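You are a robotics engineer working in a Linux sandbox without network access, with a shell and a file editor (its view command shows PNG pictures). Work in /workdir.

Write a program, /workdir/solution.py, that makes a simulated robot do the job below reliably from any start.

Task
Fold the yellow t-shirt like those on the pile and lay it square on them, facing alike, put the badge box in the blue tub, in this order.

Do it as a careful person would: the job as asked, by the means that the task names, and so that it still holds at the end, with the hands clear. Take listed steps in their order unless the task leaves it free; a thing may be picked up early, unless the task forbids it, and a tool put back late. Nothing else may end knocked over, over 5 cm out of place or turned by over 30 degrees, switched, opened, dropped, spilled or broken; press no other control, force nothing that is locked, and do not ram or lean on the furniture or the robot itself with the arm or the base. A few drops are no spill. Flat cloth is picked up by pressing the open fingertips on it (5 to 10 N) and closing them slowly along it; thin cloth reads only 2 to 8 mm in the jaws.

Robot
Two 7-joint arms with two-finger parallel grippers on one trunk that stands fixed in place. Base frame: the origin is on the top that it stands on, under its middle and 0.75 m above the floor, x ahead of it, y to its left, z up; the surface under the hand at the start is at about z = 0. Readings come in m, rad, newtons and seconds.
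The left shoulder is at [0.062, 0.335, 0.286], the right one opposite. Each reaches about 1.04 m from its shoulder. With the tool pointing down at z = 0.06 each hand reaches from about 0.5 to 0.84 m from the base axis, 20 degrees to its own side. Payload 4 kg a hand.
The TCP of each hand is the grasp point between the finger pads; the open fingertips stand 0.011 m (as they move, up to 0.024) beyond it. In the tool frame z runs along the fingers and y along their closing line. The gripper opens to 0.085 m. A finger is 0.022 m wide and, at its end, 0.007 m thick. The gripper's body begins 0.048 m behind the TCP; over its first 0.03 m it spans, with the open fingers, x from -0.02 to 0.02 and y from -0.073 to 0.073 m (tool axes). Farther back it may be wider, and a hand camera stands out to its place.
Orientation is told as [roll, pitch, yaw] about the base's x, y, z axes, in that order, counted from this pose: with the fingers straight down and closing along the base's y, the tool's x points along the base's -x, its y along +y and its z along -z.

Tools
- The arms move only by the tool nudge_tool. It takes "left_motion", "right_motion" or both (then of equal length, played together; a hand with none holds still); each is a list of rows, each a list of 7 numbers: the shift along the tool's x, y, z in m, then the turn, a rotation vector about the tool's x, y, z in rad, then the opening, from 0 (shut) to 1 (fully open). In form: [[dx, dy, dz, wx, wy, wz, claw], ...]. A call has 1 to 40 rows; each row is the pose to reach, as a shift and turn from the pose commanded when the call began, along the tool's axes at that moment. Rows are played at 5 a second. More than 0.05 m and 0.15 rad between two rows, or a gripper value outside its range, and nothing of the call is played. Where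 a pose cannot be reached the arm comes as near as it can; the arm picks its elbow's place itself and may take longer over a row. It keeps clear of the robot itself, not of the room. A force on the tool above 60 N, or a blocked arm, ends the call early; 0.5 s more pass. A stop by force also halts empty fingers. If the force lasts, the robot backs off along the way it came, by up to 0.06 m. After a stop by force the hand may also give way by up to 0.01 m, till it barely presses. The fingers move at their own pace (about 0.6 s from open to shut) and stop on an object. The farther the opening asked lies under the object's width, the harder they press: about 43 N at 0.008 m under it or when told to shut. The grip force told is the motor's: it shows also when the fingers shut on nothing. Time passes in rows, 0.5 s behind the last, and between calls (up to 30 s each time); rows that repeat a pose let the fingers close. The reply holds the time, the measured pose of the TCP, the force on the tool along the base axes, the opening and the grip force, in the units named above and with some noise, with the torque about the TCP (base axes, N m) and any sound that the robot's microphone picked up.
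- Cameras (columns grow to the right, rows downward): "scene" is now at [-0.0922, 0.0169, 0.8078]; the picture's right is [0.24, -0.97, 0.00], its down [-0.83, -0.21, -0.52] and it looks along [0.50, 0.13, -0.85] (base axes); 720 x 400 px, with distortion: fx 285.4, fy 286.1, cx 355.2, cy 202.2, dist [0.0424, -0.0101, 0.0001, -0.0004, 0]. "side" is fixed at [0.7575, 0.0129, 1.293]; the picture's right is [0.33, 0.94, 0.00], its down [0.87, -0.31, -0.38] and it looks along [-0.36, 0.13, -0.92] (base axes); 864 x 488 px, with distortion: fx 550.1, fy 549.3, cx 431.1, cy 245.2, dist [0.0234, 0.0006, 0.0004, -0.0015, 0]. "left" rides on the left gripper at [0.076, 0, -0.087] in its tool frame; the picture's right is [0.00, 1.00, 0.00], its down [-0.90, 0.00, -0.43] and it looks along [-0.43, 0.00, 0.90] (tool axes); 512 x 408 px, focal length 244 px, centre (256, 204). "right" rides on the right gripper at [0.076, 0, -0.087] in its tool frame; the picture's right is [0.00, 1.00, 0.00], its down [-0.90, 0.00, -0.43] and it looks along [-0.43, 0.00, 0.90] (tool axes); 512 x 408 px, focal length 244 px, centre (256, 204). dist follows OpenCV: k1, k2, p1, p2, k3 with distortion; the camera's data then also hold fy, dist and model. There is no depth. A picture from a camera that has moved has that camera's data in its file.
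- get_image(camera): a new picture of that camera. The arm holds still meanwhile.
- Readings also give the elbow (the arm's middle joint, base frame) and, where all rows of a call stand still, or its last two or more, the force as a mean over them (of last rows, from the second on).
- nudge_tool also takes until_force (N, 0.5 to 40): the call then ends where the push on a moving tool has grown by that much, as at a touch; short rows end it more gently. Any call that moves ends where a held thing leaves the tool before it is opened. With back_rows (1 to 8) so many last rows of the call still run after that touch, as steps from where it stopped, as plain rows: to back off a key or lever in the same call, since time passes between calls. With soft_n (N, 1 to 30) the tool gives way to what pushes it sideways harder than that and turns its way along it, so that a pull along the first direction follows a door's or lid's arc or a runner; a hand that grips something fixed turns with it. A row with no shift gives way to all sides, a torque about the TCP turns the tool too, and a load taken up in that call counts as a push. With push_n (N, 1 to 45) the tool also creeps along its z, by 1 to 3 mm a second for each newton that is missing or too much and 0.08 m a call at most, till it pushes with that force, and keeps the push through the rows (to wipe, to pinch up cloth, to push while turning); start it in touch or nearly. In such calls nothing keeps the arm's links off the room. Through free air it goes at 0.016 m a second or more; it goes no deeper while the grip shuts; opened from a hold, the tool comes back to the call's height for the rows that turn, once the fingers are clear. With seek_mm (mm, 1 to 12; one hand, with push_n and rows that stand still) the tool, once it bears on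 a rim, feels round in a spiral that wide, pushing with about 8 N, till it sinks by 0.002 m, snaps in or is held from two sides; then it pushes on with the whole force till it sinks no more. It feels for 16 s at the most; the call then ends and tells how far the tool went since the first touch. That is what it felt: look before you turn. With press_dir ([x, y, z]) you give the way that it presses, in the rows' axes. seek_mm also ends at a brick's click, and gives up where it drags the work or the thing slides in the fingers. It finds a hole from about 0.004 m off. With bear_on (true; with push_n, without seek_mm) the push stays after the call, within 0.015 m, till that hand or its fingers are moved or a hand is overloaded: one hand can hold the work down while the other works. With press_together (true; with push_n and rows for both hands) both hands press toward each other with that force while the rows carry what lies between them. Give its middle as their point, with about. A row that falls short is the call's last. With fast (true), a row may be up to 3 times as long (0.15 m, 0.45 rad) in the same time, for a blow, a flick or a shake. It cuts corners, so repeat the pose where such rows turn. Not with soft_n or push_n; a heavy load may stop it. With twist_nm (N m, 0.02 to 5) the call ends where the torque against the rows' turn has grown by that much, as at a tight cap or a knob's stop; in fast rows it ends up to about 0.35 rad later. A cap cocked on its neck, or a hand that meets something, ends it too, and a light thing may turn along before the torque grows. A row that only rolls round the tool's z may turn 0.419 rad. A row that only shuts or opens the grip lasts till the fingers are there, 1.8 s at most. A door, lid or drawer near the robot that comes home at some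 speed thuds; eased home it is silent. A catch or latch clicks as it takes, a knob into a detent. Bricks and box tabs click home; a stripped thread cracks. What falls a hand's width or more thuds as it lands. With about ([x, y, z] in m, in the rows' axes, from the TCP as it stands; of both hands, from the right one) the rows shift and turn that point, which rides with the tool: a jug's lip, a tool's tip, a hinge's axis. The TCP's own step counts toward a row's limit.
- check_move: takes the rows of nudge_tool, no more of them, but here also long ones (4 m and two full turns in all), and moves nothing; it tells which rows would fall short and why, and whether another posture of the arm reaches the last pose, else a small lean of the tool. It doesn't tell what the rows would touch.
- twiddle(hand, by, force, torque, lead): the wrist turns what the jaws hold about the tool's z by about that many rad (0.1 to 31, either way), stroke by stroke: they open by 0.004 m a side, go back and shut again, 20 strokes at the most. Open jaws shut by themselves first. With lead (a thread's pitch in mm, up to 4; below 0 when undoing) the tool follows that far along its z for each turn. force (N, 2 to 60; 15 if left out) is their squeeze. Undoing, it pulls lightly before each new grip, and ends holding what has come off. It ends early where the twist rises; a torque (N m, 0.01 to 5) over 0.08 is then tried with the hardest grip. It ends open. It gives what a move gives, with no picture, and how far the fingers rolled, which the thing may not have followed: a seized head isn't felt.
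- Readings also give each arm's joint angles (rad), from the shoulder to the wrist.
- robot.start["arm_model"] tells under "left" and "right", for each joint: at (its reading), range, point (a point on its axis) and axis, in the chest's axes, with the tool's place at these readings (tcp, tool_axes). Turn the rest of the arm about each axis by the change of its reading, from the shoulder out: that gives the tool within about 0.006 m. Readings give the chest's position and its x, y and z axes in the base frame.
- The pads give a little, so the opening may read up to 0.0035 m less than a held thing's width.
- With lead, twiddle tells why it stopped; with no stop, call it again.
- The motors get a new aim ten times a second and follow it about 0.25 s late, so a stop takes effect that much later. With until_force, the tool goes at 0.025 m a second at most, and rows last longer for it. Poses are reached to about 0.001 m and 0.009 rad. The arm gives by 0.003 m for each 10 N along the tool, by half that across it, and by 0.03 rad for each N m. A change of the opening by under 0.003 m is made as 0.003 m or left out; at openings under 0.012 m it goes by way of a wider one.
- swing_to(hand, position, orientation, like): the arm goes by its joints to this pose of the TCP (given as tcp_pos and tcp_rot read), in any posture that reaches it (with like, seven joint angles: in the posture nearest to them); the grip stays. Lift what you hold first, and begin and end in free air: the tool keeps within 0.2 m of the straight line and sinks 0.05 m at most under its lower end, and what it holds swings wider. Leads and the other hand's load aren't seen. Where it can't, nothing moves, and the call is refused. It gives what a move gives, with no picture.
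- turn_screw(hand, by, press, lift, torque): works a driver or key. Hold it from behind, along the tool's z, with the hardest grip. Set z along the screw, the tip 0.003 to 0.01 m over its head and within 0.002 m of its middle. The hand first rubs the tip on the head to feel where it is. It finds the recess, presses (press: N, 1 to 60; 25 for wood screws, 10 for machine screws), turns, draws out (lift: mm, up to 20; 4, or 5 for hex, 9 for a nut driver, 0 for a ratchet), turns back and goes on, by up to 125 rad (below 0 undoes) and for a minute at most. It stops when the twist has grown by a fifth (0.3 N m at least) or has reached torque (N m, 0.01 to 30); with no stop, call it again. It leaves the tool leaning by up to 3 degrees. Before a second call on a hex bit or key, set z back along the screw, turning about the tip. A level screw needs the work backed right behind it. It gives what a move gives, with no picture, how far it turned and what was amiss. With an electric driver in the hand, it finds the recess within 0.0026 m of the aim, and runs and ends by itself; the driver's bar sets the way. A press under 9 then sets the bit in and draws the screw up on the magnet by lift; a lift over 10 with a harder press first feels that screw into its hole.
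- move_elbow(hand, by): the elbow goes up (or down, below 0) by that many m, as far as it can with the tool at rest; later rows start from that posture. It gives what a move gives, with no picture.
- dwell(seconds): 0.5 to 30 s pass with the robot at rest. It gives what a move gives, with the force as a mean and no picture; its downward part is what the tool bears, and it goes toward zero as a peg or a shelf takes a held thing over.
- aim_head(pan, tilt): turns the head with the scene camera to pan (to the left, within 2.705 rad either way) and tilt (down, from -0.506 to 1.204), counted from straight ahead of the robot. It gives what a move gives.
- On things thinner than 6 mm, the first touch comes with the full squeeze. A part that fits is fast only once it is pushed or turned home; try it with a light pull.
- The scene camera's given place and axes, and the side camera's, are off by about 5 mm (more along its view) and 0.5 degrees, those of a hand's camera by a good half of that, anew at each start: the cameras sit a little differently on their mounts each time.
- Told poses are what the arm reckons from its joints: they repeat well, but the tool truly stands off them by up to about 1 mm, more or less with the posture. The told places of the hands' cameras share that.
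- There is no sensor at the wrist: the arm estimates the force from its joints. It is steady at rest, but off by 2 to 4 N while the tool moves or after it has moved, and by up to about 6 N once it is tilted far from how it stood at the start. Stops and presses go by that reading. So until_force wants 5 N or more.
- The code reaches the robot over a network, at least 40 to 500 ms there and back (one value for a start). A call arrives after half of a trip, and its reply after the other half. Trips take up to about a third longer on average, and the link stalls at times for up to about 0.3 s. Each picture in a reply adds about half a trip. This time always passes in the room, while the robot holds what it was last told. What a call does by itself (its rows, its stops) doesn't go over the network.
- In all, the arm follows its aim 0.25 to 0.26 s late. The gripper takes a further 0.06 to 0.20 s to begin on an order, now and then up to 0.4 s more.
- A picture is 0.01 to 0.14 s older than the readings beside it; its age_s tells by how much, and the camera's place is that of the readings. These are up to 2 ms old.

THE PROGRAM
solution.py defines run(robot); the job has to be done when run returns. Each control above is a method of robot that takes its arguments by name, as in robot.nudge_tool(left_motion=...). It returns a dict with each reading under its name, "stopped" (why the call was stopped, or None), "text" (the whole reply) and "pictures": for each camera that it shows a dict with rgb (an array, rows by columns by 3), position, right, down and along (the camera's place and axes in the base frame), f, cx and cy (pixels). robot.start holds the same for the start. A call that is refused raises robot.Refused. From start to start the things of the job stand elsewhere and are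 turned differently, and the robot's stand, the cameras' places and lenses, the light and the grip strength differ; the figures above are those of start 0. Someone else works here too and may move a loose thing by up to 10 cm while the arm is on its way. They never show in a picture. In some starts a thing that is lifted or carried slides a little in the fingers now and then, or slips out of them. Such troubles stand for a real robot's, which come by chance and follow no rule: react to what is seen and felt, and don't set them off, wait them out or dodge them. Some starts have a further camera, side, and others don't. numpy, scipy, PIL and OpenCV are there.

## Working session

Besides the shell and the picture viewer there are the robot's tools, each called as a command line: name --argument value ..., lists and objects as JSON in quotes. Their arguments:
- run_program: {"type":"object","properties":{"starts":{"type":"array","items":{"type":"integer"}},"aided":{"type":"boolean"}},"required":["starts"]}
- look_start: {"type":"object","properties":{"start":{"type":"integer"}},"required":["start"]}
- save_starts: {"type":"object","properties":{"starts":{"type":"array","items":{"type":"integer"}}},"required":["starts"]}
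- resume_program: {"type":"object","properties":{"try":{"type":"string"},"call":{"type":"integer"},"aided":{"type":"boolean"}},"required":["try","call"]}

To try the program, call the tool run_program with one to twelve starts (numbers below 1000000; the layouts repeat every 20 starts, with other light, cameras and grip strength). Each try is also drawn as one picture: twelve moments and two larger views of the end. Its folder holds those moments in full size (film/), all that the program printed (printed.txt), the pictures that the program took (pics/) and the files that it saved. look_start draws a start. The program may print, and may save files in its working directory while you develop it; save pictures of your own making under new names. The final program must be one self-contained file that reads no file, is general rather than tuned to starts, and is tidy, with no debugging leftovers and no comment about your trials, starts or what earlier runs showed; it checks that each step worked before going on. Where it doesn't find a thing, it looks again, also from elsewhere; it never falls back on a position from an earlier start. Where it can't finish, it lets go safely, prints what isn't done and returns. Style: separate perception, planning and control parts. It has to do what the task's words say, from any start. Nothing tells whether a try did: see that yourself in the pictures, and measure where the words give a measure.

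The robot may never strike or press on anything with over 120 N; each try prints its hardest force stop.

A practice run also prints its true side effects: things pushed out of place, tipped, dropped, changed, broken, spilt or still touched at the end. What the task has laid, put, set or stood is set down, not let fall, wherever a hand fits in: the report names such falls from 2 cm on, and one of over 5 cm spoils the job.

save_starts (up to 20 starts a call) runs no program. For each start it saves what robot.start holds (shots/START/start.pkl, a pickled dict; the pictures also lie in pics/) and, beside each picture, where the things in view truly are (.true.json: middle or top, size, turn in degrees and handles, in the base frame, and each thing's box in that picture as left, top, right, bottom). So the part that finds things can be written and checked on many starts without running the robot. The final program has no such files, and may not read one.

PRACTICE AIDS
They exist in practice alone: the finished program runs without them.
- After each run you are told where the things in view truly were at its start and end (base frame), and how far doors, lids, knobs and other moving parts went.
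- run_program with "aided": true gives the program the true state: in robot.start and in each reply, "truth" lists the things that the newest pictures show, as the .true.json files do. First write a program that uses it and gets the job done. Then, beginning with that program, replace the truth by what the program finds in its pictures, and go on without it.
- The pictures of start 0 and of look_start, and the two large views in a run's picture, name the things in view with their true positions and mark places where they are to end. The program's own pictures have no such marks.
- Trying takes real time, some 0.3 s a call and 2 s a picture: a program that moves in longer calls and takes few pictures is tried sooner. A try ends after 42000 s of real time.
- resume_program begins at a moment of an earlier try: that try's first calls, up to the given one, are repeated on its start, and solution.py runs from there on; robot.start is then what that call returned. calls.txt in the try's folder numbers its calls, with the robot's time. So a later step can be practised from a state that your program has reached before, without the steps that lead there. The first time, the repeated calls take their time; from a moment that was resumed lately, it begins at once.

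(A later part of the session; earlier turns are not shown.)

```bash
cd /workdir; ls; wc -l src/* dev/*.py; cat build.sh; cat src/a_head.py src/b_perception.py
```

```text
__pycache__
build.sh
dev
pics
runs
shots
sim
solution.py
src
start0
   163 src/a_head.py
   360 src/b_perception.py
   189 src/c_planning.py
   167 src/d_control.py
   209 src/e_desk.py
   285 src/f_shirt.py
    38 dev/b1.py
   103 dev/base.py
    17 dev/c1.py
    15 dev/col.py
    81 dev/e2.py
    37 dev/e3.py
    21 dev/geo.py
    43 dev/kin.py
    21 dev/m1.py
    34 dev/mock.py
    13 dev/mont.py
    12 dev/p1.py
     7 dev/p2.py
    10 dev/p3.py
    16 dev/per.py
    24 dev/pick.py
    11 dev/t1.py
    78 dev/tail.py
    12 dev/v2.py
    21 dev/v3.py
  1987 total
#!/bin/bash
# build.sh            -> final solution.py
# build.sh MIN file   -> dev build with watchdog
cd /workdir
if [ $# -eq 0 ]; then cat src/?_*.py > solution.py
else m=$1; shift; { cat src/?_*.py; echo; echo "DEADLINE = $(( $(date +%s) + m*60 ))"; cat dev/tail.py "$@"; } > solution.py; fi
python3 -m py_compile solution.py && echo built $(date) $(wc -l < solution.py)
"""Fold the yellow t-shirt onto the pile, then put the badge box in the blue tub.

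The shirt is lifted and regripped by its lowest point until it hangs from two opposite corners. It
is laid out flat with the print up, and its lower half is folded under. Then it is pinched along one
side fold and let down on the pile in a zigzag, which tucks both sides under. The basket, the pile's
board and the box's tray are slid aside as far as the work needs, and slid back afterwards.

Lengths are in m and angles in degrees, in the base frame, unless said otherwise.
"""
import cv2
import numpy as np
from scipy import ndimage
from scipy.optimize import least_squares, minimize
from scipy.spatial import cKDTree
from scipy.spatial.transform import Rotation

# ================================================================ what is known beforehand

HANDS = ('left', 'right')
OTHER = {'left': 'right', 'right': 'left'}
SIDE = {'left': 1, 'right': -1}
SHOULDER = {hand: np.array([0.06, 0.33 * SIDE[hand], 0.286]) for hand in HANDS}
HEAD = np.array([-0.16, 0.0, 0.875])
FINGERS_DOWN = np.diag([-1.0, 1.0, -1.0])
OPEN = 0.085
FINGER_WIDTH = 0.022
TIP = 0.024                     # shut fingertips beyond the TCP
CAMERA = np.array([0.076, 0.0, -0.111])     # a hand's camera in the tool's axes, from the fingertips
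SIGHT = np.array([-0.2, 0.0, 1.0])          # the middle of what it sees past the fingers
UPPER_ARM, FOREARM, WRIST_TO_TIP = 0.421, 0.314, 0.334
WRIST_REACH = (0.30, 0.705)     # easy distances from shoulder to wrist
WRIST_BEND, WRIST_ROLL = 103.0, 150.0
ROW_TIME = 0.2

TABLE = np.array([[0.0, -0.44], [0.74, 0.92]])      # nearest right and farthest left corner
BASKET = (0.31, 0.24, 0.06)
BOARD = (0.39, 0.32, 0.006)     # under the pile
BOX = (0.075, 0.05, 0.03)
TRAY = (0.105, 0.085, 0.009)
TUB = (0.15, 0.11, 0.035)
FLOOR_THICKNESS = 0.004         # of the tray and the tub

# Half the outline of the flat shirt as (u, v): u from the middle outward, v from the neck downward.
PATTERN = np.array([(0.0, 0.03), (0.04, 0.024), (0.074, 0.0), (0.201, 0.055), (0.367, 0.174),
                    (0.275, 0.298), (0.24, 0.281), (0.232, 0.45), (0.228, 0.675)])
NECK, SLEEVE_TIP, ARMPIT, HEM_CORNER = PATTERN[[2, 4, 6, 8]]
SHIRT_LENGTH = HEM_CORNER[1]
SLEEVE_GRIP = 0.25              # u at which a sleeve's top edge is pinched


class Trouble(Exception):
    """A step did not work out."""


# ================================================================ geometry

def norm(vector):
    return float(np.linalg.norm(vector))


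def unit(vector):
    return np.asarray(vector, float) / (norm(vector) + 1e-12)


def heading(vector):
    return float(np.degrees(np.arctan2(vector[1], vector[0])))


def direction(angle):
    return np.array([np.cos(np.radians(angle)), np.sin(np.radians(angle))])


def wrap(angle, period=360.0):
    return (angle + period / 2) % period - period / 2


def at_height(points, z):
    points = np.asarray(points, float)[..., :2]
    return np.concatenate([points, np.full(points.shape[:-1] + (1,), float(z))], -1)


def along_outline(corners, spacing):
    """Evenly spaced points on a closed polygon."""
    sides = zip(corners, np.roll(corners, -1, 0))
    return np.vstack([np.linspace(a, b, max(1, round(norm(b - a) / spacing)), endpoint=False) for a, b in sides])


class Place:
    """A flat thing's own axes on the table: the first points to `angle`, the second to its left."""

    def __init__(self, x, y, angle):
        self.origin = np.array([x, y], float)
        self.angle = float(angle)
        self.axes = np.array([direction(angle), direction(angle + 90)])

    def world(self, points):
        return self.origin + np.asarray(points, float) @ self.axes

    def local(self, points):
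        return (np.asarray(points, float)[..., :2] - self.origin) @ self.axes.T


class Block(Place):
    """An upright box-shaped thing."""

    def __init__(self, x, y, angle, size, foot=0.0):
        super().__init__(x, y, angle)
        self.size = np.array(size, float)
        self.foot, self.top = foot, foot + size[2]

    def corners(self, margin=0.0):
        return self.world(np.array([(1, 1), (-1, 1), (-1, -1), (1, -1)]) * (self.size[:2] / 2 + margin))

    def vertices(self):
        return np.vstack([at_height(self.corners(), z) for z in (self.foot, self.top)])

    def covers(self, points, margin=0.0):
        return (abs(self.local(points)) < self.size[:2] / 2 + margin).all(-1)


class Warp:
    """Where the points of a spread shirt lie: a gently bent map from (u, v) to the table."""

    def __init__(self, weights):
        self.weights = weights
        self.angle = heading(weights[1])
        self.stretch = float(np.linalg.det(weights[1:3]))

    @staticmethod
    def terms(points):
        u, v = np.moveaxis(np.asarray(points, float) - ARMPIT * (0, 1), -1, 0)
        return np.stack([np.ones_like(u), u, v, u * v, u * u, v * v], -1)

    def world(self, points):
        return self.terms(points) @ self.weights


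def way(place, point, step):
    """The direction on the table of a step from one of the shirt's points."""
    return unit(place.world(point + 0.01 * np.asarray(step)) - place.world(point))


def rigid_copy(shape, points):
    """A shape shifted and turned to lie as near to some points as it can."""
    own, other = ((p - p.mean(0)) @ (1, 1j) for p in (shape, points))
    return Place(*points.mean(0), np.angle(other @ own.conj(), deg=True)).world(shape - shape.mean(0))


def shirt_outline(length=SHIRT_LENGTH, sleeves=True):
    """The flat shirt's outline down to a given length."""
    sleeve = PATTERN[4:6] if sleeves else [(SLEEVE_GRIP, top_edge(SLEEVE_GRIP))]
    half = np.vstack([PATTERN[:4], sleeve, ARMPIT, (side_seam(length), length)])
    return np.vstack([half, half[:0:-1] * (-1, 1)])


def side_seam(v):
    return float(np.interp(v, PATTERN[6:, 1], PATTERN[6:, 0]))


def top_edge(u):
    return float(np.interp(abs(u), PATTERN[:5, 0], PATTERN[:5, 1]))


# ================================================================ perception

CELL = 0.002
PRINT = Block(0.0, 0.21, 0.0, (0.14, 0.12, 0.0))       # on the shirt's front, in (u, v)
EDGE_DROP = 0.014               # the rounded edges of a folded shirt lie this far under its top


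def yellowness(rgb):
    r, g, b = np.moveaxis(rgb, -1, 0)
    return (np.minimum(r, g) - b) / (np.maximum(r, g) + 10) * (g < 1.1 * r)


def is_yellow(rgb):
    return yellowness(rgb) > 0.3


def is_red(rgb):
    r, g, b = np.moveaxis(rgb, -1, 0)
    return (r > 1.7 * g + 8) & (r > 1.6 * b + 8) & (g - b < 0.3 * (r - b))


def is_blue(rgb):
    r, g, b = np.moveaxis(rgb, -1, 0)
    return (b > 1.7 * r + 8) & (b > 1.15 * g)


def largest_patch(mask, least=1):
    """The largest connected patch of a mask; empty if it has fewer than `least` cells."""
    labels, count = ndimage.label(mask)
    sizes = np.bincount(labels.ravel(), minlength=2)[1:]
    return labels == (1 + sizes.argmax() if count and sizes.max() >= least else -1)


def grid(low, high, cell):
    """Points of the table's plane, indexed by x and then y."""
    return np.stack(np.meshgrid(*(np.arange(a, b, cell) for a, b in zip(low, high)), indexing='ij'), -1)


def fill_polygon(shape, corners):
    """A mask of the polygon whose corners are given as (row, column)."""
    mask = np.zeros(shape, np.uint8)
    cv2.fillPoly(mask, [np.rint(corners[:, ::-1] * 16).astype(np.int32)], 1, shift=4)
    return mask > 0


def overlap(a, b):
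    return (a & b).sum() / max((a | b).sum(), 1)


class View:
    """A picture with its camera. `clear` tells the pixels that no limb hides.

    For a camera on a hand, `gap` is the opening of that hand's fingers.
    """

    def __init__(self, picture, limbs, gap=None):
        self.on_hand = gap is not None
        self.rgb = cv2.GaussianBlur(np.asarray(picture['rgb'], np.float32), (0, 0), 0.7)
        self.position = np.array(picture['position'], float)
        self.axes = np.array([picture['right'], picture['down'], picture['along']], float)
        self.focal = np.array([picture['f'], picture.get('fy', picture['f'])], float)
        self.centre = np.array([picture['cx'], picture['cy']], float)
        self.distortion = np.array(picture.get('dist', np.zeros(5)), float)
        height, width = self.rgb.shape[:2]
        pixels = np.dstack(np.meshgrid(np.arange(1.5, width, 4), np.arange(1.5, height, 4)))
        flat = cv2.undistortPoints(((pixels - self.centre) / self.focal).reshape(-1, 1, 2), np.eye(3), self.distortion)
        across, down = np.moveaxis(flat.reshape(pixels.shape), -1, 0)
        rays = np.dstack([across, down, np.ones_like(down)]) @ self.axes
        rays /= np.linalg.norm(rays, axis=-1, keepdims=True)
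        hidden = np.zeros(down.shape, bool)
        if self.on_hand:
            hidden = (down > 0.115) & ((abs(across) > 3.6 * gap - 0.03) | (down > 0.5))
        for a, b, radius in limbs:
            for offset in np.linspace(a, b, 12) - self.position:
                hidden |= rays @ offset > np.sqrt(max(offset @ offset - radius ** 2, 0))
        self.clear = cv2.resize(np.uint8(~hidden), (width, height), interpolation=cv2.INTER_NEAREST)

    def project(self, points):
        local = (np.asarray(points, float) - self.position) @ self.axes.T
        x, y = np.moveaxis(np.clip(local[..., :2] / np.maximum(local[..., 2:], 1e-6), -20, 20), -1, 0)
        k1, k2, p1, p2, k3 = self.distortion
        square = np.minimum(x * x + y * y, 3.5)
        gain = 1 + square * (k1 + square * (k2 + square * k3))
        return np.stack([x * gain + 2 * p1 * x * y + p2 * (square + 2 * x * x),
                         y * gain + 2 * p2 * x * y + p1 * (square + 2 * y * y)], -1) * self.focal + self.centre

    def sample(self, points, image=None):
        """The picture's colours, or another image's values, at a two-dimensional array of points."""
        pixels = self.project(points).astype(np.float32)
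        return cv2.remap(self.rgb if image is None else image, pixels, None, cv2.INTER_LINEAR)

    def sees(self, points):
        return self.sample(points, self.clear.astype(np.float32)) > 0.99

    def without(self, block):
        """The picture with a block blacked out."""
        rim = along_outline(block.corners(0.012), 0.02)
        points = np.vstack([at_height(rim, z) for z in (block.foot, block.top + 0.012)])
        points = points[(points - self.position) @ self.axes[2] > 0.05]
        if len(points) < 3:
            return self.rgb
        hull = cv2.convexHull(self.project(points).astype(np.float32))[:, 0]
        return self.rgb * ~fill_polygon(self.clear.shape, hull[:, ::-1])[..., None]


# ---------------------------------------------------------------- rigid things

def find_block(view, colour, size, foot, zone):
    """Fit a block's silhouette to the largest patch of a colour within a zone of the table, or None."""
    points = grid(*zone, CELL)
    tops = at_height(points, foot + size[2])
    coloured = colour(view.sample(tops)) & view.sees(tops)
    closed = ndimage.binary_closing(np.pad(coloured, 6), iterations=5)[6:-6, 6:-6]
    patch = largest_patch(ndimage.binary_opening(closed, iterations=5), 0.3 * size[0] * size[1] / CELL ** 2)
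    if not patch.any():
        return None
    patch = ndimage.binary_dilation(patch, iterations=3) & coloured
    hull = cv2.convexHull(points[patch].astype(np.float32))[:, 0]
    normals = direction(np.arange(0, 360, 5)).T
    extents = (hull @ normals.T).max(0) + CELL / 2

    def misfit(p):
        rays = Block(*p[:3], size, foot).vertices() - view.position
        seen = view.position[:2] + rays[:, :2] * (foot + size[2] - view.position[2]) / rays[:, 2:]
        return (seen @ normals.T).max(0) - p[3] - extents     # p[3] allows for blur and round corners

    best = min((least_squares(misfit, [*hull.mean(0), angle, 0], loss='soft_l1', f_scale=0.002, x_scale='jac')
                for angle in (-60, 0, 60)), key=lambda result: result.cost)
    found = Block(*best.x[:2], wrap(best.x[2], 180), size, foot)
    whole = view.sees(at_height(found.corners(0.004), found.top)[None]).all()
    return found if whole and np.median(abs(best.fun)) < 0.004 and abs(best.x[3]) < 0.09 * size[0] else None


def find_rim(view, size, near, reach, angles):
    """The rectangular rim near a point along which the picture gets darker inward, or None."""
    cell = 0.003 if size[0] > 0.2 else 0.0015
    extent = reach + norm(size[:2]) / 2 + 0.01
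    points = at_height(grid(near - extent, near + extent, cell), size[2])
    shade = np.log(view.sample(points).max(-1) + 10)
    slopes = [ndimage.gaussian_filter(shade, 1.0, order=order) for order in ((1, 0), (0, 1))]
    usable = ndimage.binary_erosion(view.sees(points), iterations=3) & ~ndimage.binary_dilation(
        is_red(view.sample(points)) | is_yellow(view.sample(points)), iterations=3)
    steps = np.arange(-reach, reach + 1e-9, cell)
    first = int(round((extent - reach) / cell))
    best = (0.0, None)
    for angle in angles:
        corners = Block(0, 0, angle, size).corners(-cell)
        scores = []
        for a, b in zip(corners, np.roll(corners, -1, 0)):
            outward = unit(a + b)
            slope = (slopes[0] * outward[0] + slopes[1] * outward[1]) * usable
            edge = np.maximum(slope / (abs(slope) + 0.06), -0.1)
            cells = np.rint(np.linspace(0.88 * a + 0.12 * b, 0.12 * a + 0.88 * b, 20) / cell).astype(int) + first
            scores.append(np.mean([edge[i:i + len(steps), j:j + len(steps)] for i, j in cells], 0))
        score = np.mean(scores, 0)
        i, j = np.unravel_index(score.argmax(), score.shape)
        if score[i, j] > best[0]:
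            best = (score[i, j], Block(near[0] + steps[i], near[1] + steps[j], angle, size))
    return best[1] if best[0] > 0.3 else None


def find_pile(view, zone, top):
    """The rectangle round the folded shirts, with its first axis from the collar to the fold, or None."""
    points = grid(*zone, CELL)
    edges = at_height(points, top - EDGE_DROP)
    yellow = ndimage.binary_opening(is_yellow(view.sample(edges)) & view.sees(edges), iterations=3)
    patch = ndimage.binary_fill_holes(largest_patch(yellow, 0.04 / CELL ** 2))
    if not patch.any():
        return None
    centre, sides, angle = cv2.minAreaRect(points[patch].astype(np.float32))
    pile = Block(*centre, angle + 90 * (sides[1] > sides[0]), (max(sides) + CELL, min(sides) + CELL, top))
    whole = view.sees(at_height(pile.corners(0.004), top - EDGE_DROP)[None]).all()
    marks = find_print(view, pile)
    if not whole or marks is None or patch.sum() * CELL ** 2 < 0.8 * sides[0] * sides[1]:
        return None
    lettering, stripe = pile.local(marks)
    return Block(*centre, wrap(pile.angle + 180 * (stripe[0] < lettering[0])), pile.size)


def find_print(view, pile):
    """The middles of the topmost print and of the red stripe under its lettering, or None."""
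    points = pile.world(grid(-0.36 * pile.size[:2], 0.36 * pile.size[:2], CELL))
    colours = view.sample(at_height(points, pile.top))
    ink = ndimage.binary_opening(~is_yellow(colours))
    stripe = largest_patch(colours[..., 0] > 1.9 * colours[..., 1], 10)
    return np.array([points[ink].mean(0), points[stripe].mean(0)]) if ink.any() and stripe.any() else None


# ---------------------------------------------------------------- the hanging shirt

def hanging_cloth(view, grip, pile):
    """The points that look like cloth on the upright plane through a grip that faces the camera."""
    across = direction(heading(grip - view.position) + 90)
    plane = grid((-0.25, 0.04), (0.25, grip[2]), 0.003)
    points = np.dstack([grip[:2] + plane[..., :1] * across, plane[..., 1]])
    return points[largest_patch(ndimage.binary_opening(is_yellow(view.sample(points, view.without(pile)))), 60)]


def lowest_part(cloth, rise):
    """The middle of the lowest lobe of hanging cloth, `rise` above its end."""
    end = cloth[cloth[:, 2] < cloth[:, 2].min() + 0.004].mean(0)
    level = cloth[abs(cloth[:, 2] - end[2] - rise) < 0.004]
    apart = np.linalg.norm(level - end, axis=1)
    return level[apart < apart.min() + 0.012].mean(0)


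def hanging_tip(level_view, head_view, grip, pile, rise):
    """Where to grip the lowest lobe: a level view gives the line to it, the head how far along."""
    cloth = hanging_cloth(level_view, grip, pile)
    if not len(cloth):
        return None
    spot = lowest_part(cloth, rise)
    offsets = np.arange(-0.14, 0.14, 0.002)
    line = spot + np.outer(offsets, unit(spot - level_view.position))
    for slack in (0.0, 0.01, 0.025):
        hits = is_yellow(head_view.sample(line[None] + (0, 0, slack), head_view.without(pile)))
        run = np.flatnonzero(largest_patch(hits[0], 4))
        if len(run):
            return line[min((run[0] + run[-1]) // 2, run[0] + 12)]
    return None


# ---------------------------------------------------------------- the shirt on the table

class Cloth:
    """The shirt on the table as seen from above, each spot taken from the best view of it."""

    def __init__(self, views, pile, height=0.004):
        self.points = grid(*TABLE, CELL)
        points = at_height(self.points, height)
        colours = np.zeros(points.shape, np.float32)
        coarseness = np.full(points.shape[:2], np.inf)
        for view in views:
            distance = np.linalg.norm(points - view.position, axis=-1) * (1 if view.on_hand else 10)
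            better = view.sees(points) & (distance < coarseness)
            colours[better] = view.sample(points, view.without(pile))[better]
            coarseness[better] = distance[better]
        self.seen = np.isfinite(coarseness)
        yellow = ndimage.binary_opening(is_yellow(colours), iterations=2)
        self.mask = ndimage.binary_fill_holes(largest_patch(yellow, 0.004 / CELL ** 2))
        self.ink = ndimage.binary_opening(self.mask & ~yellow & self.seen)
        self.area = self.mask.sum() * CELL ** 2
        outside = np.pad(self.seen & ~self.mask, 1)
        self.outside_by = CELL * (ndimage.distance_transform_edt(~self.mask)
                                  - ndimage.distance_transform_edt(~outside)[1:-1, 1:-1])
        self.sure = ndimage.binary_erosion(self.seen, iterations=3)

    def _read(self, layer, points):
        cells = (np.asarray(points, float) - TABLE[0]) / CELL
        return ndimage.map_coordinates(layer, np.atleast_2d(cells).T, output=float, order=1, mode='nearest')

    def distance(self, points):
        """How far points lie outside the cloth; negative on it."""
        return self._read(self.outside_by, points)

    def thickest_spot(self):
        return self.points.reshape(-1, 2)[ndimage.distance_transform_edt(self.mask).argmax()]

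    def edge(self, point, outward, reach=0.06):
        """Where the cloth ends on the way outward through a point."""
        line = point + np.outer(np.arange(reach, -reach, -0.001), outward)
        return line[np.argmax(np.r_[self.distance(line)[:-1] < 0, True])]

    def cover(self, polygons, step=1):
        """The seen cells that polygons cover, on every `step`-th cell."""
        seen = self.seen[::step, ::step]
        masks = [fill_polygon(seen.shape, (polygon - TABLE[0]) / (CELL * step)) for polygon in polygons]
        return np.any(masks, 0) & seen

    def match(self, polygons):
        return overlap(self.cover(polygons, 3), self.mask[::3, ::3])

    def _bend(self, angle, length):
        """Bend the shirt's outline onto the cloth's edge, starting from a given angle."""
        def marked(points, normals):
            return np.c_[points, 0.03 * normals]

        def facing(points):
            steps = np.roll(points, -1, 0) - np.roll(points, 1, 0)
            return np.c_[steps[:, 1], -steps[:, 0]] / np.linalg.norm(steps, axis=1)[:, None]

        rim = max(cv2.findContours(self.mask.view(np.uint8), cv2.RETR_EXTERNAL, cv2.CHAIN_APPROX_NONE)[0], key=len)
        cells = tuple(rim[::5, 0, ::-1].T)
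        edge, normals = (layer[self.sure[cells]] for layer in (self.points[cells], facing(self.points[cells])))
        edge_tree = cKDTree(marked(edge, normals))
        trunk, full = (along_outline(shirt_outline(length, sleeves), 0.01) for sleeves in (False, True))
        firm = np.flatnonzero((abs(trunk[:, 0]) < ARMPIT[0] - 0.01) | (trunk[:, 1] > ARMPIT[1]))
        terms, anchors = Warp.terms(np.vstack([trunk, full])), np.kron(Warp.terms(trunk), np.eye(2))
        spots = Place(*self.points[self.mask].mean(0), angle).world(np.vstack([trunk, full]) - full.mean(0))
        for scale, stiffness in np.geomspace((0.06, 1.0), (0.008, 0.2), 24):
            marks = marked(spots, np.vstack([facing(part) for part in np.split(spots, [len(trunk)])]))
            shown = firm[self._read(self.sure.view(np.uint8), spots[firm]) > 0.5]
            (to_edge, partners), (to_outline, owners) = edge_tree.query(marks[shown]), cKDTree(marks).query(edge_tree.data)
            own, seen = np.r_[shown, owners], np.r_[partners, np.arange(len(edge))]
            pulls = normals[seen] / np.hypot(1, np.r_[to_edge, to_outline] / scale)[:, None]
            rows = (terms[own][:, :, None] * pulls[:, None]).reshape(len(own), -1)
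            goals = np.r_[(edge[seen] * pulls).sum(1), stiffness * rigid_copy(trunk, spots[:len(trunk)]).ravel()]
            weights = np.linalg.lstsq(np.vstack([rows, stiffness * anchors]), goals, rcond=None)[0].reshape(-1, 2)
            spots = terms @ weights
        return Warp(weights)

    def find(self, length):
        """The best fit of the shirt down to a given length, and its match; sleeves may lie anyhow."""
        fits = []
        for angle in (0, 180):
            warp = self._bend(angle, length)
            trunk, full = (self.cover([warp.world(along_outline(shirt_outline(length, sleeves), 0.03))])
                           for sleeves in (False, True))
            fits.append((warp, overlap(trunk, self.mask & (trunk | ~full))))
        return max(fits, key=lambda fit: fit[1] - 0.2 * abs(fit[0].stretch - 1) + 0.1 * self.shows_print(fit[0]))

    def shows_print(self, place):
        return (self.ink & self.cover([place.world(PRINT.corners(0.03))])).sum() * CELL ** 2 > 0.0015


def assess(cloth, pile):
    """How the shirt lies, and its place: 'halved', 'flat' (print up), 'open' (spread somehow) or 'heap'."""
    if cloth.area < 0.12:
        return 'heap', None
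    place, match = cloth.find(pile.size[0])
    if match > 0.88 and 0.68 < place.stretch < 1.2 and cloth.shows_print(place) and abs(wrap(place.angle)) < 25:
        return 'halved', place
    place, match = cloth.find(SHIRT_LENGTH)
    if match < 0.82 or place.stretch < 0.65 or abs(wrap(place.angle, 180)) > 30:
        return 'heap', None
    return 'flat' if match > 0.88 and place.stretch > 0.72 and cloth.shows_print(place) else 'open', place


def doubled_outline(place, point, line):
    """The two leaves of a shirt that is folded along a line through a point toward the line's right."""
    outline = place.world(along_outline(shirt_outline(), 0.02))
    leftward = direction(line + 90)
    offset = ((outline - point) @ leftward)[:, None]
    return [outline - np.maximum(offset, 0) * leftward, outline - (offset + np.maximum(offset, 0)) * leftward]


def find_doubled_shirt(cloth, grips):
    """Fit a shirt that lies folded beyond the line between two grips, one of them on a hem corner.

    Gives the match, the hand at the hem, the angle between that corner's side seam and the fold, and
    the places of the leaf with that seam and of the other leaf.
    """
    line = heading(grips['left'] - grips['right'])
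    fits = []
    for hand in HANDS:
        def leaf(p, flip=1):
            side = SIDE[hand] * flip
            corner = Place(*grips[hand][:2], line).world(p[:2] * (0.001, 0.001 * flip))
            angle = line - 90 * SIDE[hand] + side * p[2]
            return Place(*Place(*corner, angle).world((0.015 - HEM_CORNER) * (side, 1)), angle)

        def mismatch(p):
            return (norm(p[:2]) / 150) ** 2 - cloth.match(doubled_outline(leaf(p), grips[hand][:2], line))

        start = min((np.array([0.0, 0.0, angle]) for angle in range(0, 61, 5)), key=mismatch)
        best = minimize(mismatch, start, method='Nelder-Mead',
                        options={'initial_simplex': start + np.vstack([np.zeros(3), np.diag([20, 20, 4])]),
                                 'xatol': 1, 'fatol': 0.002})
        fits.append((-best.fun, hand, best.x[2], leaf(best.x), leaf(best.x, -1)))
    return max(fits, key=lambda fit: fit[0])
```

```bash
cd /workdir; cat src/c_planning.py src/d_control.py
```

```text
# ================================================================ planning
# A waypoint holds the place of the shut fingertips, the azimuth that the fingers point to, their
# dip below level, their roll, and the gap between the jaws. With no roll the jaws close along a
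# level line and the camera is on top or on the far side. Yaw is where the camera's side points
# when the tool is set upright; the jaws close across it.

EDGE_GRIP = 0.016               # how far inside the cloth's edge a pinch is set


def tool_axes(azimuth, dip, roll):
    a, d = np.radians([azimuth, dip])
    z = np.array([np.cos(d) * np.cos(a), np.cos(d) * np.sin(a), -np.sin(d)])
    x = np.array([np.sin(d) * np.cos(a), np.sin(d) * np.sin(a), np.cos(d)])
    return np.stack([x, np.cross(z, x), z], 1) @ Rotation.from_rotvec([0, 0, np.radians(roll)]).as_matrix()


def tip_shortfall(gap):
    """How far the fingertips stand back from their shut place at this gap."""
    return float(np.interp(gap, [0.013, 0.029, 0.042, 0.059, 0.072, 0.085], [0, 0.0004, 0.002, 0.005, 0.0083, 0.013]))


def outward(hand, point):
    return heading(np.asarray(point)[:2] - SHOULDER[hand][:2])


def steepest_dip(hand, point, azimuth, lean=125.0):
    """The dip nearest to upright that keeps the wrist in easy reach, and by how much that fails."""
    dips = np.arange(90 - lean, 90.1 + min(lean, 35), 0.5)
    d = np.radians(dips)
    fingers = np.c_[np.outer(np.cos(d), direction(azimuth)), -np.sin(d)]
    wrists = np.asarray(point) - WRIST_TO_TIP * fingers - SHOULDER[hand]
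    reach = np.linalg.norm(wrists, axis=1)
    level = np.linalg.norm(wrists[:, :2], axis=1)
    at_wrist = np.arccos(np.clip((reach ** 2 + FOREARM ** 2 - UPPER_ARM ** 2) / (2 * reach * FOREARM), -1, 1))
    slope = np.arctan2(wrists[:, 2], level) - at_wrist
    forearms = np.c_[wrists[:, :2] * (np.cos(slope) / level)[:, None], np.sin(slope)]
    bend = np.degrees(np.arccos(np.clip((forearms * fingers).sum(1), -1, 1)))
    excess = (np.maximum(np.maximum(reach - WRIST_REACH[1], WRIST_REACH[0] - reach), 0)
              + 0.0035 * np.maximum(bend - WRIST_BEND, 0))
    best = np.argmin(excess * 1e5 + abs(dips - 90))
    return float(dips[best]), float(excess[best])


def upright(hand, point, yaw=None, gap=0.0):
    """The waypoint at a point with the tool as upright as the arm allows."""
    azimuth = outward(hand, point)
    roll = 0.0 if yaw is None else np.clip(azimuth - yaw, -WRIST_ROLL, WRIST_ROLL)
    return np.array([*point, azimuth, steepest_dip(hand, point, azimuth)[0], roll, gap], float)


def shifted(waypoint, by=(0, 0, 0), gap=None):
    return np.r_[waypoint[:3] + by, waypoint[3:6], waypoint[6] if gap is None else gap]


def easy_yaw(hand, point, yaw, turn=0.0):
    """Of a yaw and its opposite, the one that needs less roll halfway through a coming turn."""
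    easiest = outward(hand, point) - turn / 2
    return easiest + wrap(yaw - easiest, 180)


def viewpoint(hand, point, height, yaw=None):
    """The waypoint at a height from which a hand's camera has a point of the table in full sight."""
    def miss(spot):
        waypoint = upright(hand, at_height(spot, height), yaw)
        axes = tool_axes(*waypoint[3:6])
        camera, sight = waypoint[:3] + axes @ CAMERA, axes @ SIGHT
        cramped = max(0.29 - norm(spot - SHOULDER[hand][:2]), 0)
        return norm(point - (camera - sight * camera[2] / sight[2])[:2]) + 10 * cramped

    best = np.asarray(point, float)
    for step in (0.08, 0.08, 0.04, 0.02, 0.01):
        best = min(best + grid((-step, -step), (1.5 * step, 1.5 * step), step).reshape(-1, 2), key=miss)
    return upright(hand, at_height(best, height), yaw, OPEN)


def touching(hand, point, yaw, gap):
    """The waypoint with both open fingertips just on a level point, as near to a yaw as reach allows."""
    for turn in sorted(range(-90, 91, 10), key=abs):
        azimuth = easy_yaw(hand, point, yaw + turn)
        dip, excess = steepest_dip(hand, point, azimuth, lean=25.0)
        if excess < 0.008:
            fingers = tool_axes(azimuth, dip, 0)[:, 2]
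            edge = (0, 0, FINGER_WIDTH / 2 * abs(np.cos(np.radians(dip))))
            return np.array([*(point + tip_shortfall(gap) * fingers + edge), azimuth, dip, azimuth - yaw - turn, gap])
    raise Trouble('a spot on the table is out of reach')


def resample(keys, rows, calm):
    """One key a row along straight legs. `calm` rows are averaged, so hanging cloth does not swing."""
    times = np.r_[0, np.cumsum(rows)]
    count = max(1, int(np.ceil(times[-1] - 1e-6)))
    track = np.array([np.interp(np.linspace(0, times[-1], count + 1)[1:], times, column) for column in keys.T]).T
    padded = np.vstack([keys[:1]] * (calm - 1) + [track] + [keys[-1:]] * (calm - 1))
    return np.array([padded[i:i + calm].mean(0) for i in range(count + calm - 1)])


class Hold:
    """Two hands that keep a line of cloth taut.

    A stance is the line's middle and its heading from the right hand to the left one. `twist` is
    each tool's yaw from that heading.
    """

    def __init__(self, waypoints):
        left, right = waypoints['left'], waypoints['right']
        self.stance = np.r_[(left[:3] + right[:3]) / 2, wrap(heading(left - right) - 90) + 90]
        self.span = norm((left - right)[:2])
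        self.twist = {hand: waypoints[hand][3] - waypoints[hand][5] - self.stance[3] for hand in HANDS}

    def waypoints(self, stance, wider=0.0):
        half = np.r_[direction(stance[3]), 0] * (self.span + wider) / 2
        return {hand: upright(hand, stance[:3] + SIDE[hand] * half, stance[3] + self.twist[hand]) for hand in HANDS}

    def tracks(self, stances, speed, calm):
        keys = np.array([self.stance, *stances], float)
        steps = np.diff(keys, axis=0)
        travel = np.linalg.norm(steps[:, :3], axis=1) + abs(np.radians(steps[:, 3])) * max(self.span / 2, 0.25)
        rows = [self.waypoints(stance) for stance in resample(keys, travel / (speed * ROW_TIME) + 1e-6, calm)]
        return {hand: np.array([row[hand] for row in rows]) for hand in HANDS}


def hanging_pose(hand, z):
    """Where one hand holds the shirt up, in sight of the head and in reach of the other hand."""
    point, azimuth = (0.60, 0.08 * SIDE[hand], z), -45.0 * SIDE[hand]
    return np.array([*point, azimuth, steepest_dip(hand, point, azimuth)[0], 0.0, 0.0])


def reaching_in(hand, point, back, gap):
    """The level pose, camera down and some way back from a point, in which a hand takes hanging cloth."""
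    azimuth = -65.0 * SIDE[hand]
    return np.array([*(point - back * np.r_[direction(azimuth), 0]), azimuth, 0.0, -180.0 * SIDE[hand], gap])


def wheel(start, end, riser):
    """Legs that turn the line between two grips over, without slack or strain; `riser` goes up."""
    sinker = OTHER[riser]
    lines = [pose[riser][:3] - pose[sinker][:3] for pose in (start, end)]
    angles = [np.arctan2(line[1] * SIDE[riser], -line[2]) for line in lines]
    legs = []
    for share in np.linspace(0, 1, 5)[1:]:
        leg = {hand: start[hand] + share * (end[hand] - start[hand]) for hand in HANDS}
        middle = (leg[riser][:3] + leg[sinker][:3]) / 2
        angle = np.interp(share, (0, 1), angles)
        half = np.interp(share, (0, 1), [norm(line[1:]) / 2 for line in lines])
        for hand, sign in ((riser, 1), (sinker, -1)):
            leg[hand][1:3] = middle[1:] + sign * half * np.array([np.sin(angle) * SIDE[riser], -np.cos(angle)])
            leg[hand][4] = min(leg[hand][4], steepest_dip(hand, leg[hand][:3], leg[hand][3])[0])
        legs.append(leg)
    return legs


def sleeve_spot(cloth, place, side):
    """Where to pinch a sleeve's top edge, and the yaw that closes the jaws along that edge."""
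    point = np.array([side * SLEEVE_GRIP, top_edge(SLEEVE_GRIP)])
    rise, run = SLEEVE_TIP - PATTERN[3]
    out = way(place, point, (side * run, -rise))
    return cloth.edge(place.world(point), out, 0.07) - EDGE_GRIP * out, heading(out)


def hem_spot(cloth, place, side):
    """Where to pinch a hem corner, and the yaw that closes the jaws along the hem."""
    point = (HEM_CORNER - (0.034, 0.034)) * (side, 1)
    along, across = way(place, point, (0, 1)), way(place, point, (side, 0))
    spot = cloth.edge(place.world(point), across, 0.06) - 0.034 * across
    return cloth.edge(spot, along, 0.06) - EDGE_GRIP * along, heading(along)


def seam_spot(cloth, place, side, v):
    """Where to pinch a side seam, and the yaw that closes the jaws along it."""
    point = np.array([side * side_seam(v), v])
    across = direction(heading(way(place, point, (0, 1))) - 90 * side)
    return cloth.edge(place.world(point), across) - EDGE_GRIP * across, heading(across)


def zigzag(pile, grips):
    """Stances that let the half-folded shirt down on the pile with both sides tucked under.

    `grips` are the two pinches in the shirt's own coordinates. The long side hangs lowest: its sleeve
    lands first and is laid out to the pile's edge, then the hands come back over it.
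    """
    target = Place(*pile.world((-pile.size[0] / 2, 0)), pile.angle - 90)
    u, v = np.mean(grips, 0)
    edge = pile.size[1] / 2
    hanging = u + SLEEVE_TIP[0]
    path = [(SLEEVE_TIP[0] - 2 * edge, hanging + 0.03), (SLEEVE_TIP[0] - 2 * edge, hanging),
            (-edge - 0.01, u + edge - 0.045), (0.0, u - 0.02), (edge - 0.025, 0.02), (edge - 0.02, 0.012)]
    return [np.r_[target.world((across, v)), pile.top + height, wrap(pile.angle - 90) + 90] for across, height in path]


# ================================================================ control

class Rig:
    """Both arms and the head, driven through waypoints."""

    def __init__(self, robot):
        self.robot = robot
        self.state = robot.start
        self.now = {}
        for hand in HANDS:
            self.now[hand] = np.array([0, 0, 0, 0, 90, 180, min(self.gap(hand), OPEN)], float)
            self._adopt_measured(hand)

    def _order(self, control, **arguments):
        try:
            self.state = control(**arguments)
        except self.robot.Refused as refusal:
            raise Trouble(f'the robot refused a move ({refusal})') from refusal

    def gap(self, hand):
        return float(self.state[hand + '_width'])

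    def holds_cloth(self, hand):
        return self.now[hand][6] == 0 and self.gap(hand) > 0.0007

    def force(self, hand):
        return np.array(self.state[hand + '_force'], float)

    def tip(self, hand):
        return self.now[hand][:3].copy()

    def _measured(self, hand):
        axes = Rotation.from_euler('xyz', self.state[hand + '_tcp_rot']).as_matrix() @ FINGERS_DOWN
        return np.array(self.state[hand + '_tcp_pos']) + TIP * axes[:, 2], axes

    def _adopt_measured(self, hand):
        tip, axes = self._measured(hand)
        guess = self.now[hand][3:6].copy()

        def misfit(angles):
            return np.r_[Rotation.from_matrix(axes.T @ tool_axes(*angles)).as_rotvec(), 5e-4 * (angles - guess)]

        self.now[hand] = np.r_[tip, least_squares(misfit, guess).x, self.now[hand][6]]

    def swing(self, hand, waypoint):
        """Go to a waypoint by the joints, into the posture with the elbow up."""
        axes = tool_axes(*waypoint[3:6])
        self._order(self.robot.swing_to, hand=hand, position=(waypoint[:3] - TIP * axes[:, 2]).tolist(),
                    orientation=Rotation.from_matrix(axes @ FINGERS_DOWN).as_euler('xyz').tolist(),
                    like=[-float(np.radians(waypoint[3])) * SIDE[hand], 0.3, 0.0, 1.5, 0.0, 1.3, 0.0])
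        self.now[hand] = np.r_[waypoint[:6], self.now[hand][6]]
        self._adopt_measured(hand)

    def unwind(self, hand, waypoint):
        """Swing to a waypoint, or to one near it if the robot finds no way there."""
        for shift in ((0, 0, 0), (0, 0, -0.06), (-0.06, 0, -0.03), (-0.03, -0.08, -0.03)):
            try:
                return self.swing(hand, upright(hand, waypoint[:3] + shift))
            except Trouble as trouble:
                print(f'Trying again: {trouble}.')
        raise Trouble(f'the {hand} arm cannot be unwound')

    def _rows(self, hand, track):
        """Rows for nudge_tool, and whether they are too long for plain rows."""
        track = np.vstack([self.now[hand], track])
        axes = np.array([tool_axes(*waypoint[3:6]) for waypoint in track])
        tcps = track[:, :3] - TIP * axes[:, :, 2]
        turns = Rotation.from_matrix(axes[0].T @ axes)
        too_long = (np.linalg.norm(np.diff(tcps, axis=0), axis=1).max() > 0.049
                    or (turns[:-1].inv() * turns[1:]).magnitude().max() > 0.145)
        rows = np.c_[(tcps - tcps[0]) @ axes[0], turns.as_rotvec(), np.clip(track[:, 6] / OPEN, 0, 1)]
        return rows[1:].tolist(), bool(too_long)

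    def _split_sharp_turns(self, tracks):
        """The tracks with rows put in wherever one row would turn a tool too far."""
        full = {hand: np.vstack([self.now[hand], track]) for hand, track in tracks.items()}
        turns = [Rotation.from_matrix([tool_axes(*waypoint[3:6]) for waypoint in track]) for track in full.values()]
        parts = np.ceil(np.max([(r[:-1].inv() * r[1:]).magnitude() for r in turns], 0) / 0.36 + 1e-9)
        return {hand: resample(track, parts, 1) for hand, track in full.items()}

    def play(self, tracks, **options):
        """Play one waypoint a row; tell whether the hands arrived. Options go to nudge_tool."""
        tracks = self._split_sharp_turns(tracks)
        for first in range(0, len(next(iter(tracks.values()))), 40):
            arguments = dict(options)
            for hand, track in tracks.items():
                arguments[hand + '_motion'], too_long = self._rows(hand, track[first:first + 40])
                if too_long:
                    arguments['fast'] = True
            self._order(self.robot.nudge_tool, **arguments)
            arrived = not self.state['stopped']
            for hand, track in tracks.items():
                self.now[hand] = track[first:first + 40][-1].copy()
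                tip, axes = self._measured(hand)
                askew = Rotation.from_matrix(axes.T @ tool_axes(*self.now[hand][3:6])).magnitude()
                arrived = arrived and norm(tip - self.tip(hand)) < 0.015 and askew < 0.08
            for hand in tracks:
                astray = norm(self._measured(hand)[0] - self.tip(hand)) > 0.003 and norm(self.force(hand)) < 4
                if options or astray or not arrived:
                    self._adopt_measured(hand)
            if not arrived:
                return False
        return True

    def try_move(self, *legs, speed=0.4, calm=1, **options):
        """Play legs in turn. A leg maps hands to waypoints and may set its 'speed' and least 'rows'."""
        hands = [hand for hand in HANDS if any(hand in leg for leg in legs)]
        keys, rows = [np.array([self.now[hand] for hand in hands])], []
        for leg in legs:
            keys.append(np.array([leg.get(hand, last) for hand, last in zip(hands, keys[-1])]))
            step = keys[-1] - keys[-2]
            turn = abs(np.c_[step[:, 3:6], step[:, 3] - step[:, 5]]).max()
            travel = np.linalg.norm(step[:, :3], axis=1).max() / (leg.get('speed', speed) * ROW_TIME)
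            rows.append(np.ceil(max(leg.get('rows', 1), travel, turn / 16) - 1e-6))
        track = resample(np.reshape(keys, (len(keys), -1)), rows, calm)
        return self.play({hand: track[:, 7 * i:7 * i + 7] for i, hand in enumerate(hands)}, **options)

    def move(self, *legs, **options):
        if not self.try_move(*legs, **options):
            raise Trouble('an arm did not get to its place')

    def hop(self, goals, *legs, clearance=0.11):
        """Go to waypoints by way of a safe height, then play further legs."""
        def raised(waypoints):
            return {hand: shifted(waypoints[hand], (0, 0, max(clearance - waypoints[hand][2], 0))) for hand in goals}

        route = [leg for leg, end in ((raised(self.now), self.now), (raised(goals), goals))
                 if any(end[hand][2] < clearance - 0.005 for hand in goals)]
        self.move(*route, goals, *legs)

    def carry(self, hold, *stances, speed=0.3, calm=6):
        """Take a two-handed hold through stances, easing in from the tools' present poses."""
        tracks = hold.tracks(stances, speed, calm)
        for hand, track in tracks.items():
            fade = np.linspace(1, 0, min(len(track), 8) + 1)[1:, None]
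            track[:len(fade), :6] += fade * (self.now[hand] - hold.waypoints(hold.stance)[hand])[:6]
        hold.stance = np.array(stances[-1], float)
        if not self.play(tracks):
            raise Trouble('the hands did not get to their place with the shirt')

    def withdraw(self):
        """Take the open hands up and aside."""
        self.hop({hand: upright(hand, (0.42, 0.35 * SIDE[hand], 0.35), gap=OPEN) for hand in HANDS})

    def _limbs(self, camera):
        """Capsules round the parts of the arms that may stand in a camera's way."""
        limbs = []
        for hand in HANDS:
            if hand != camera:
                tip, axes = self._measured(hand)
                elbow, wrist = np.array(self.state[hand + '_elbow']), tip - WRIST_TO_TIP * axes[:, 2]
                palm = tip - 0.11 * axes[:, 2]
                limbs += [(at_height(SHOULDER[hand], 0), SHOULDER[hand], 0.06), (SHOULDER[hand], elbow, 0.075),
                          (elbow, wrist, 0.07), (wrist, palm, 0.06), (palm, palm + 0.08 * axes[:, 0], 0.06),
                          (palm, tip - 0.02 * axes[:, 2], 0.04 + self.gap(hand) / 2)]
        return limbs

    def look(self, camera):
        picture = self.robot.get_image(camera=camera)['pictures'][camera]
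        return View(picture, self._limbs(camera), self.gap(camera) if camera in HANDS else None)

    def aim_head(self, point):
        offset = np.asarray(point, float) - HEAD
        self._order(self.robot.aim_head, pan=float(np.arctan2(offset[1], offset[0])),
                    tilt=float(np.arctan2(-offset[2], norm(offset[:2]))))
```

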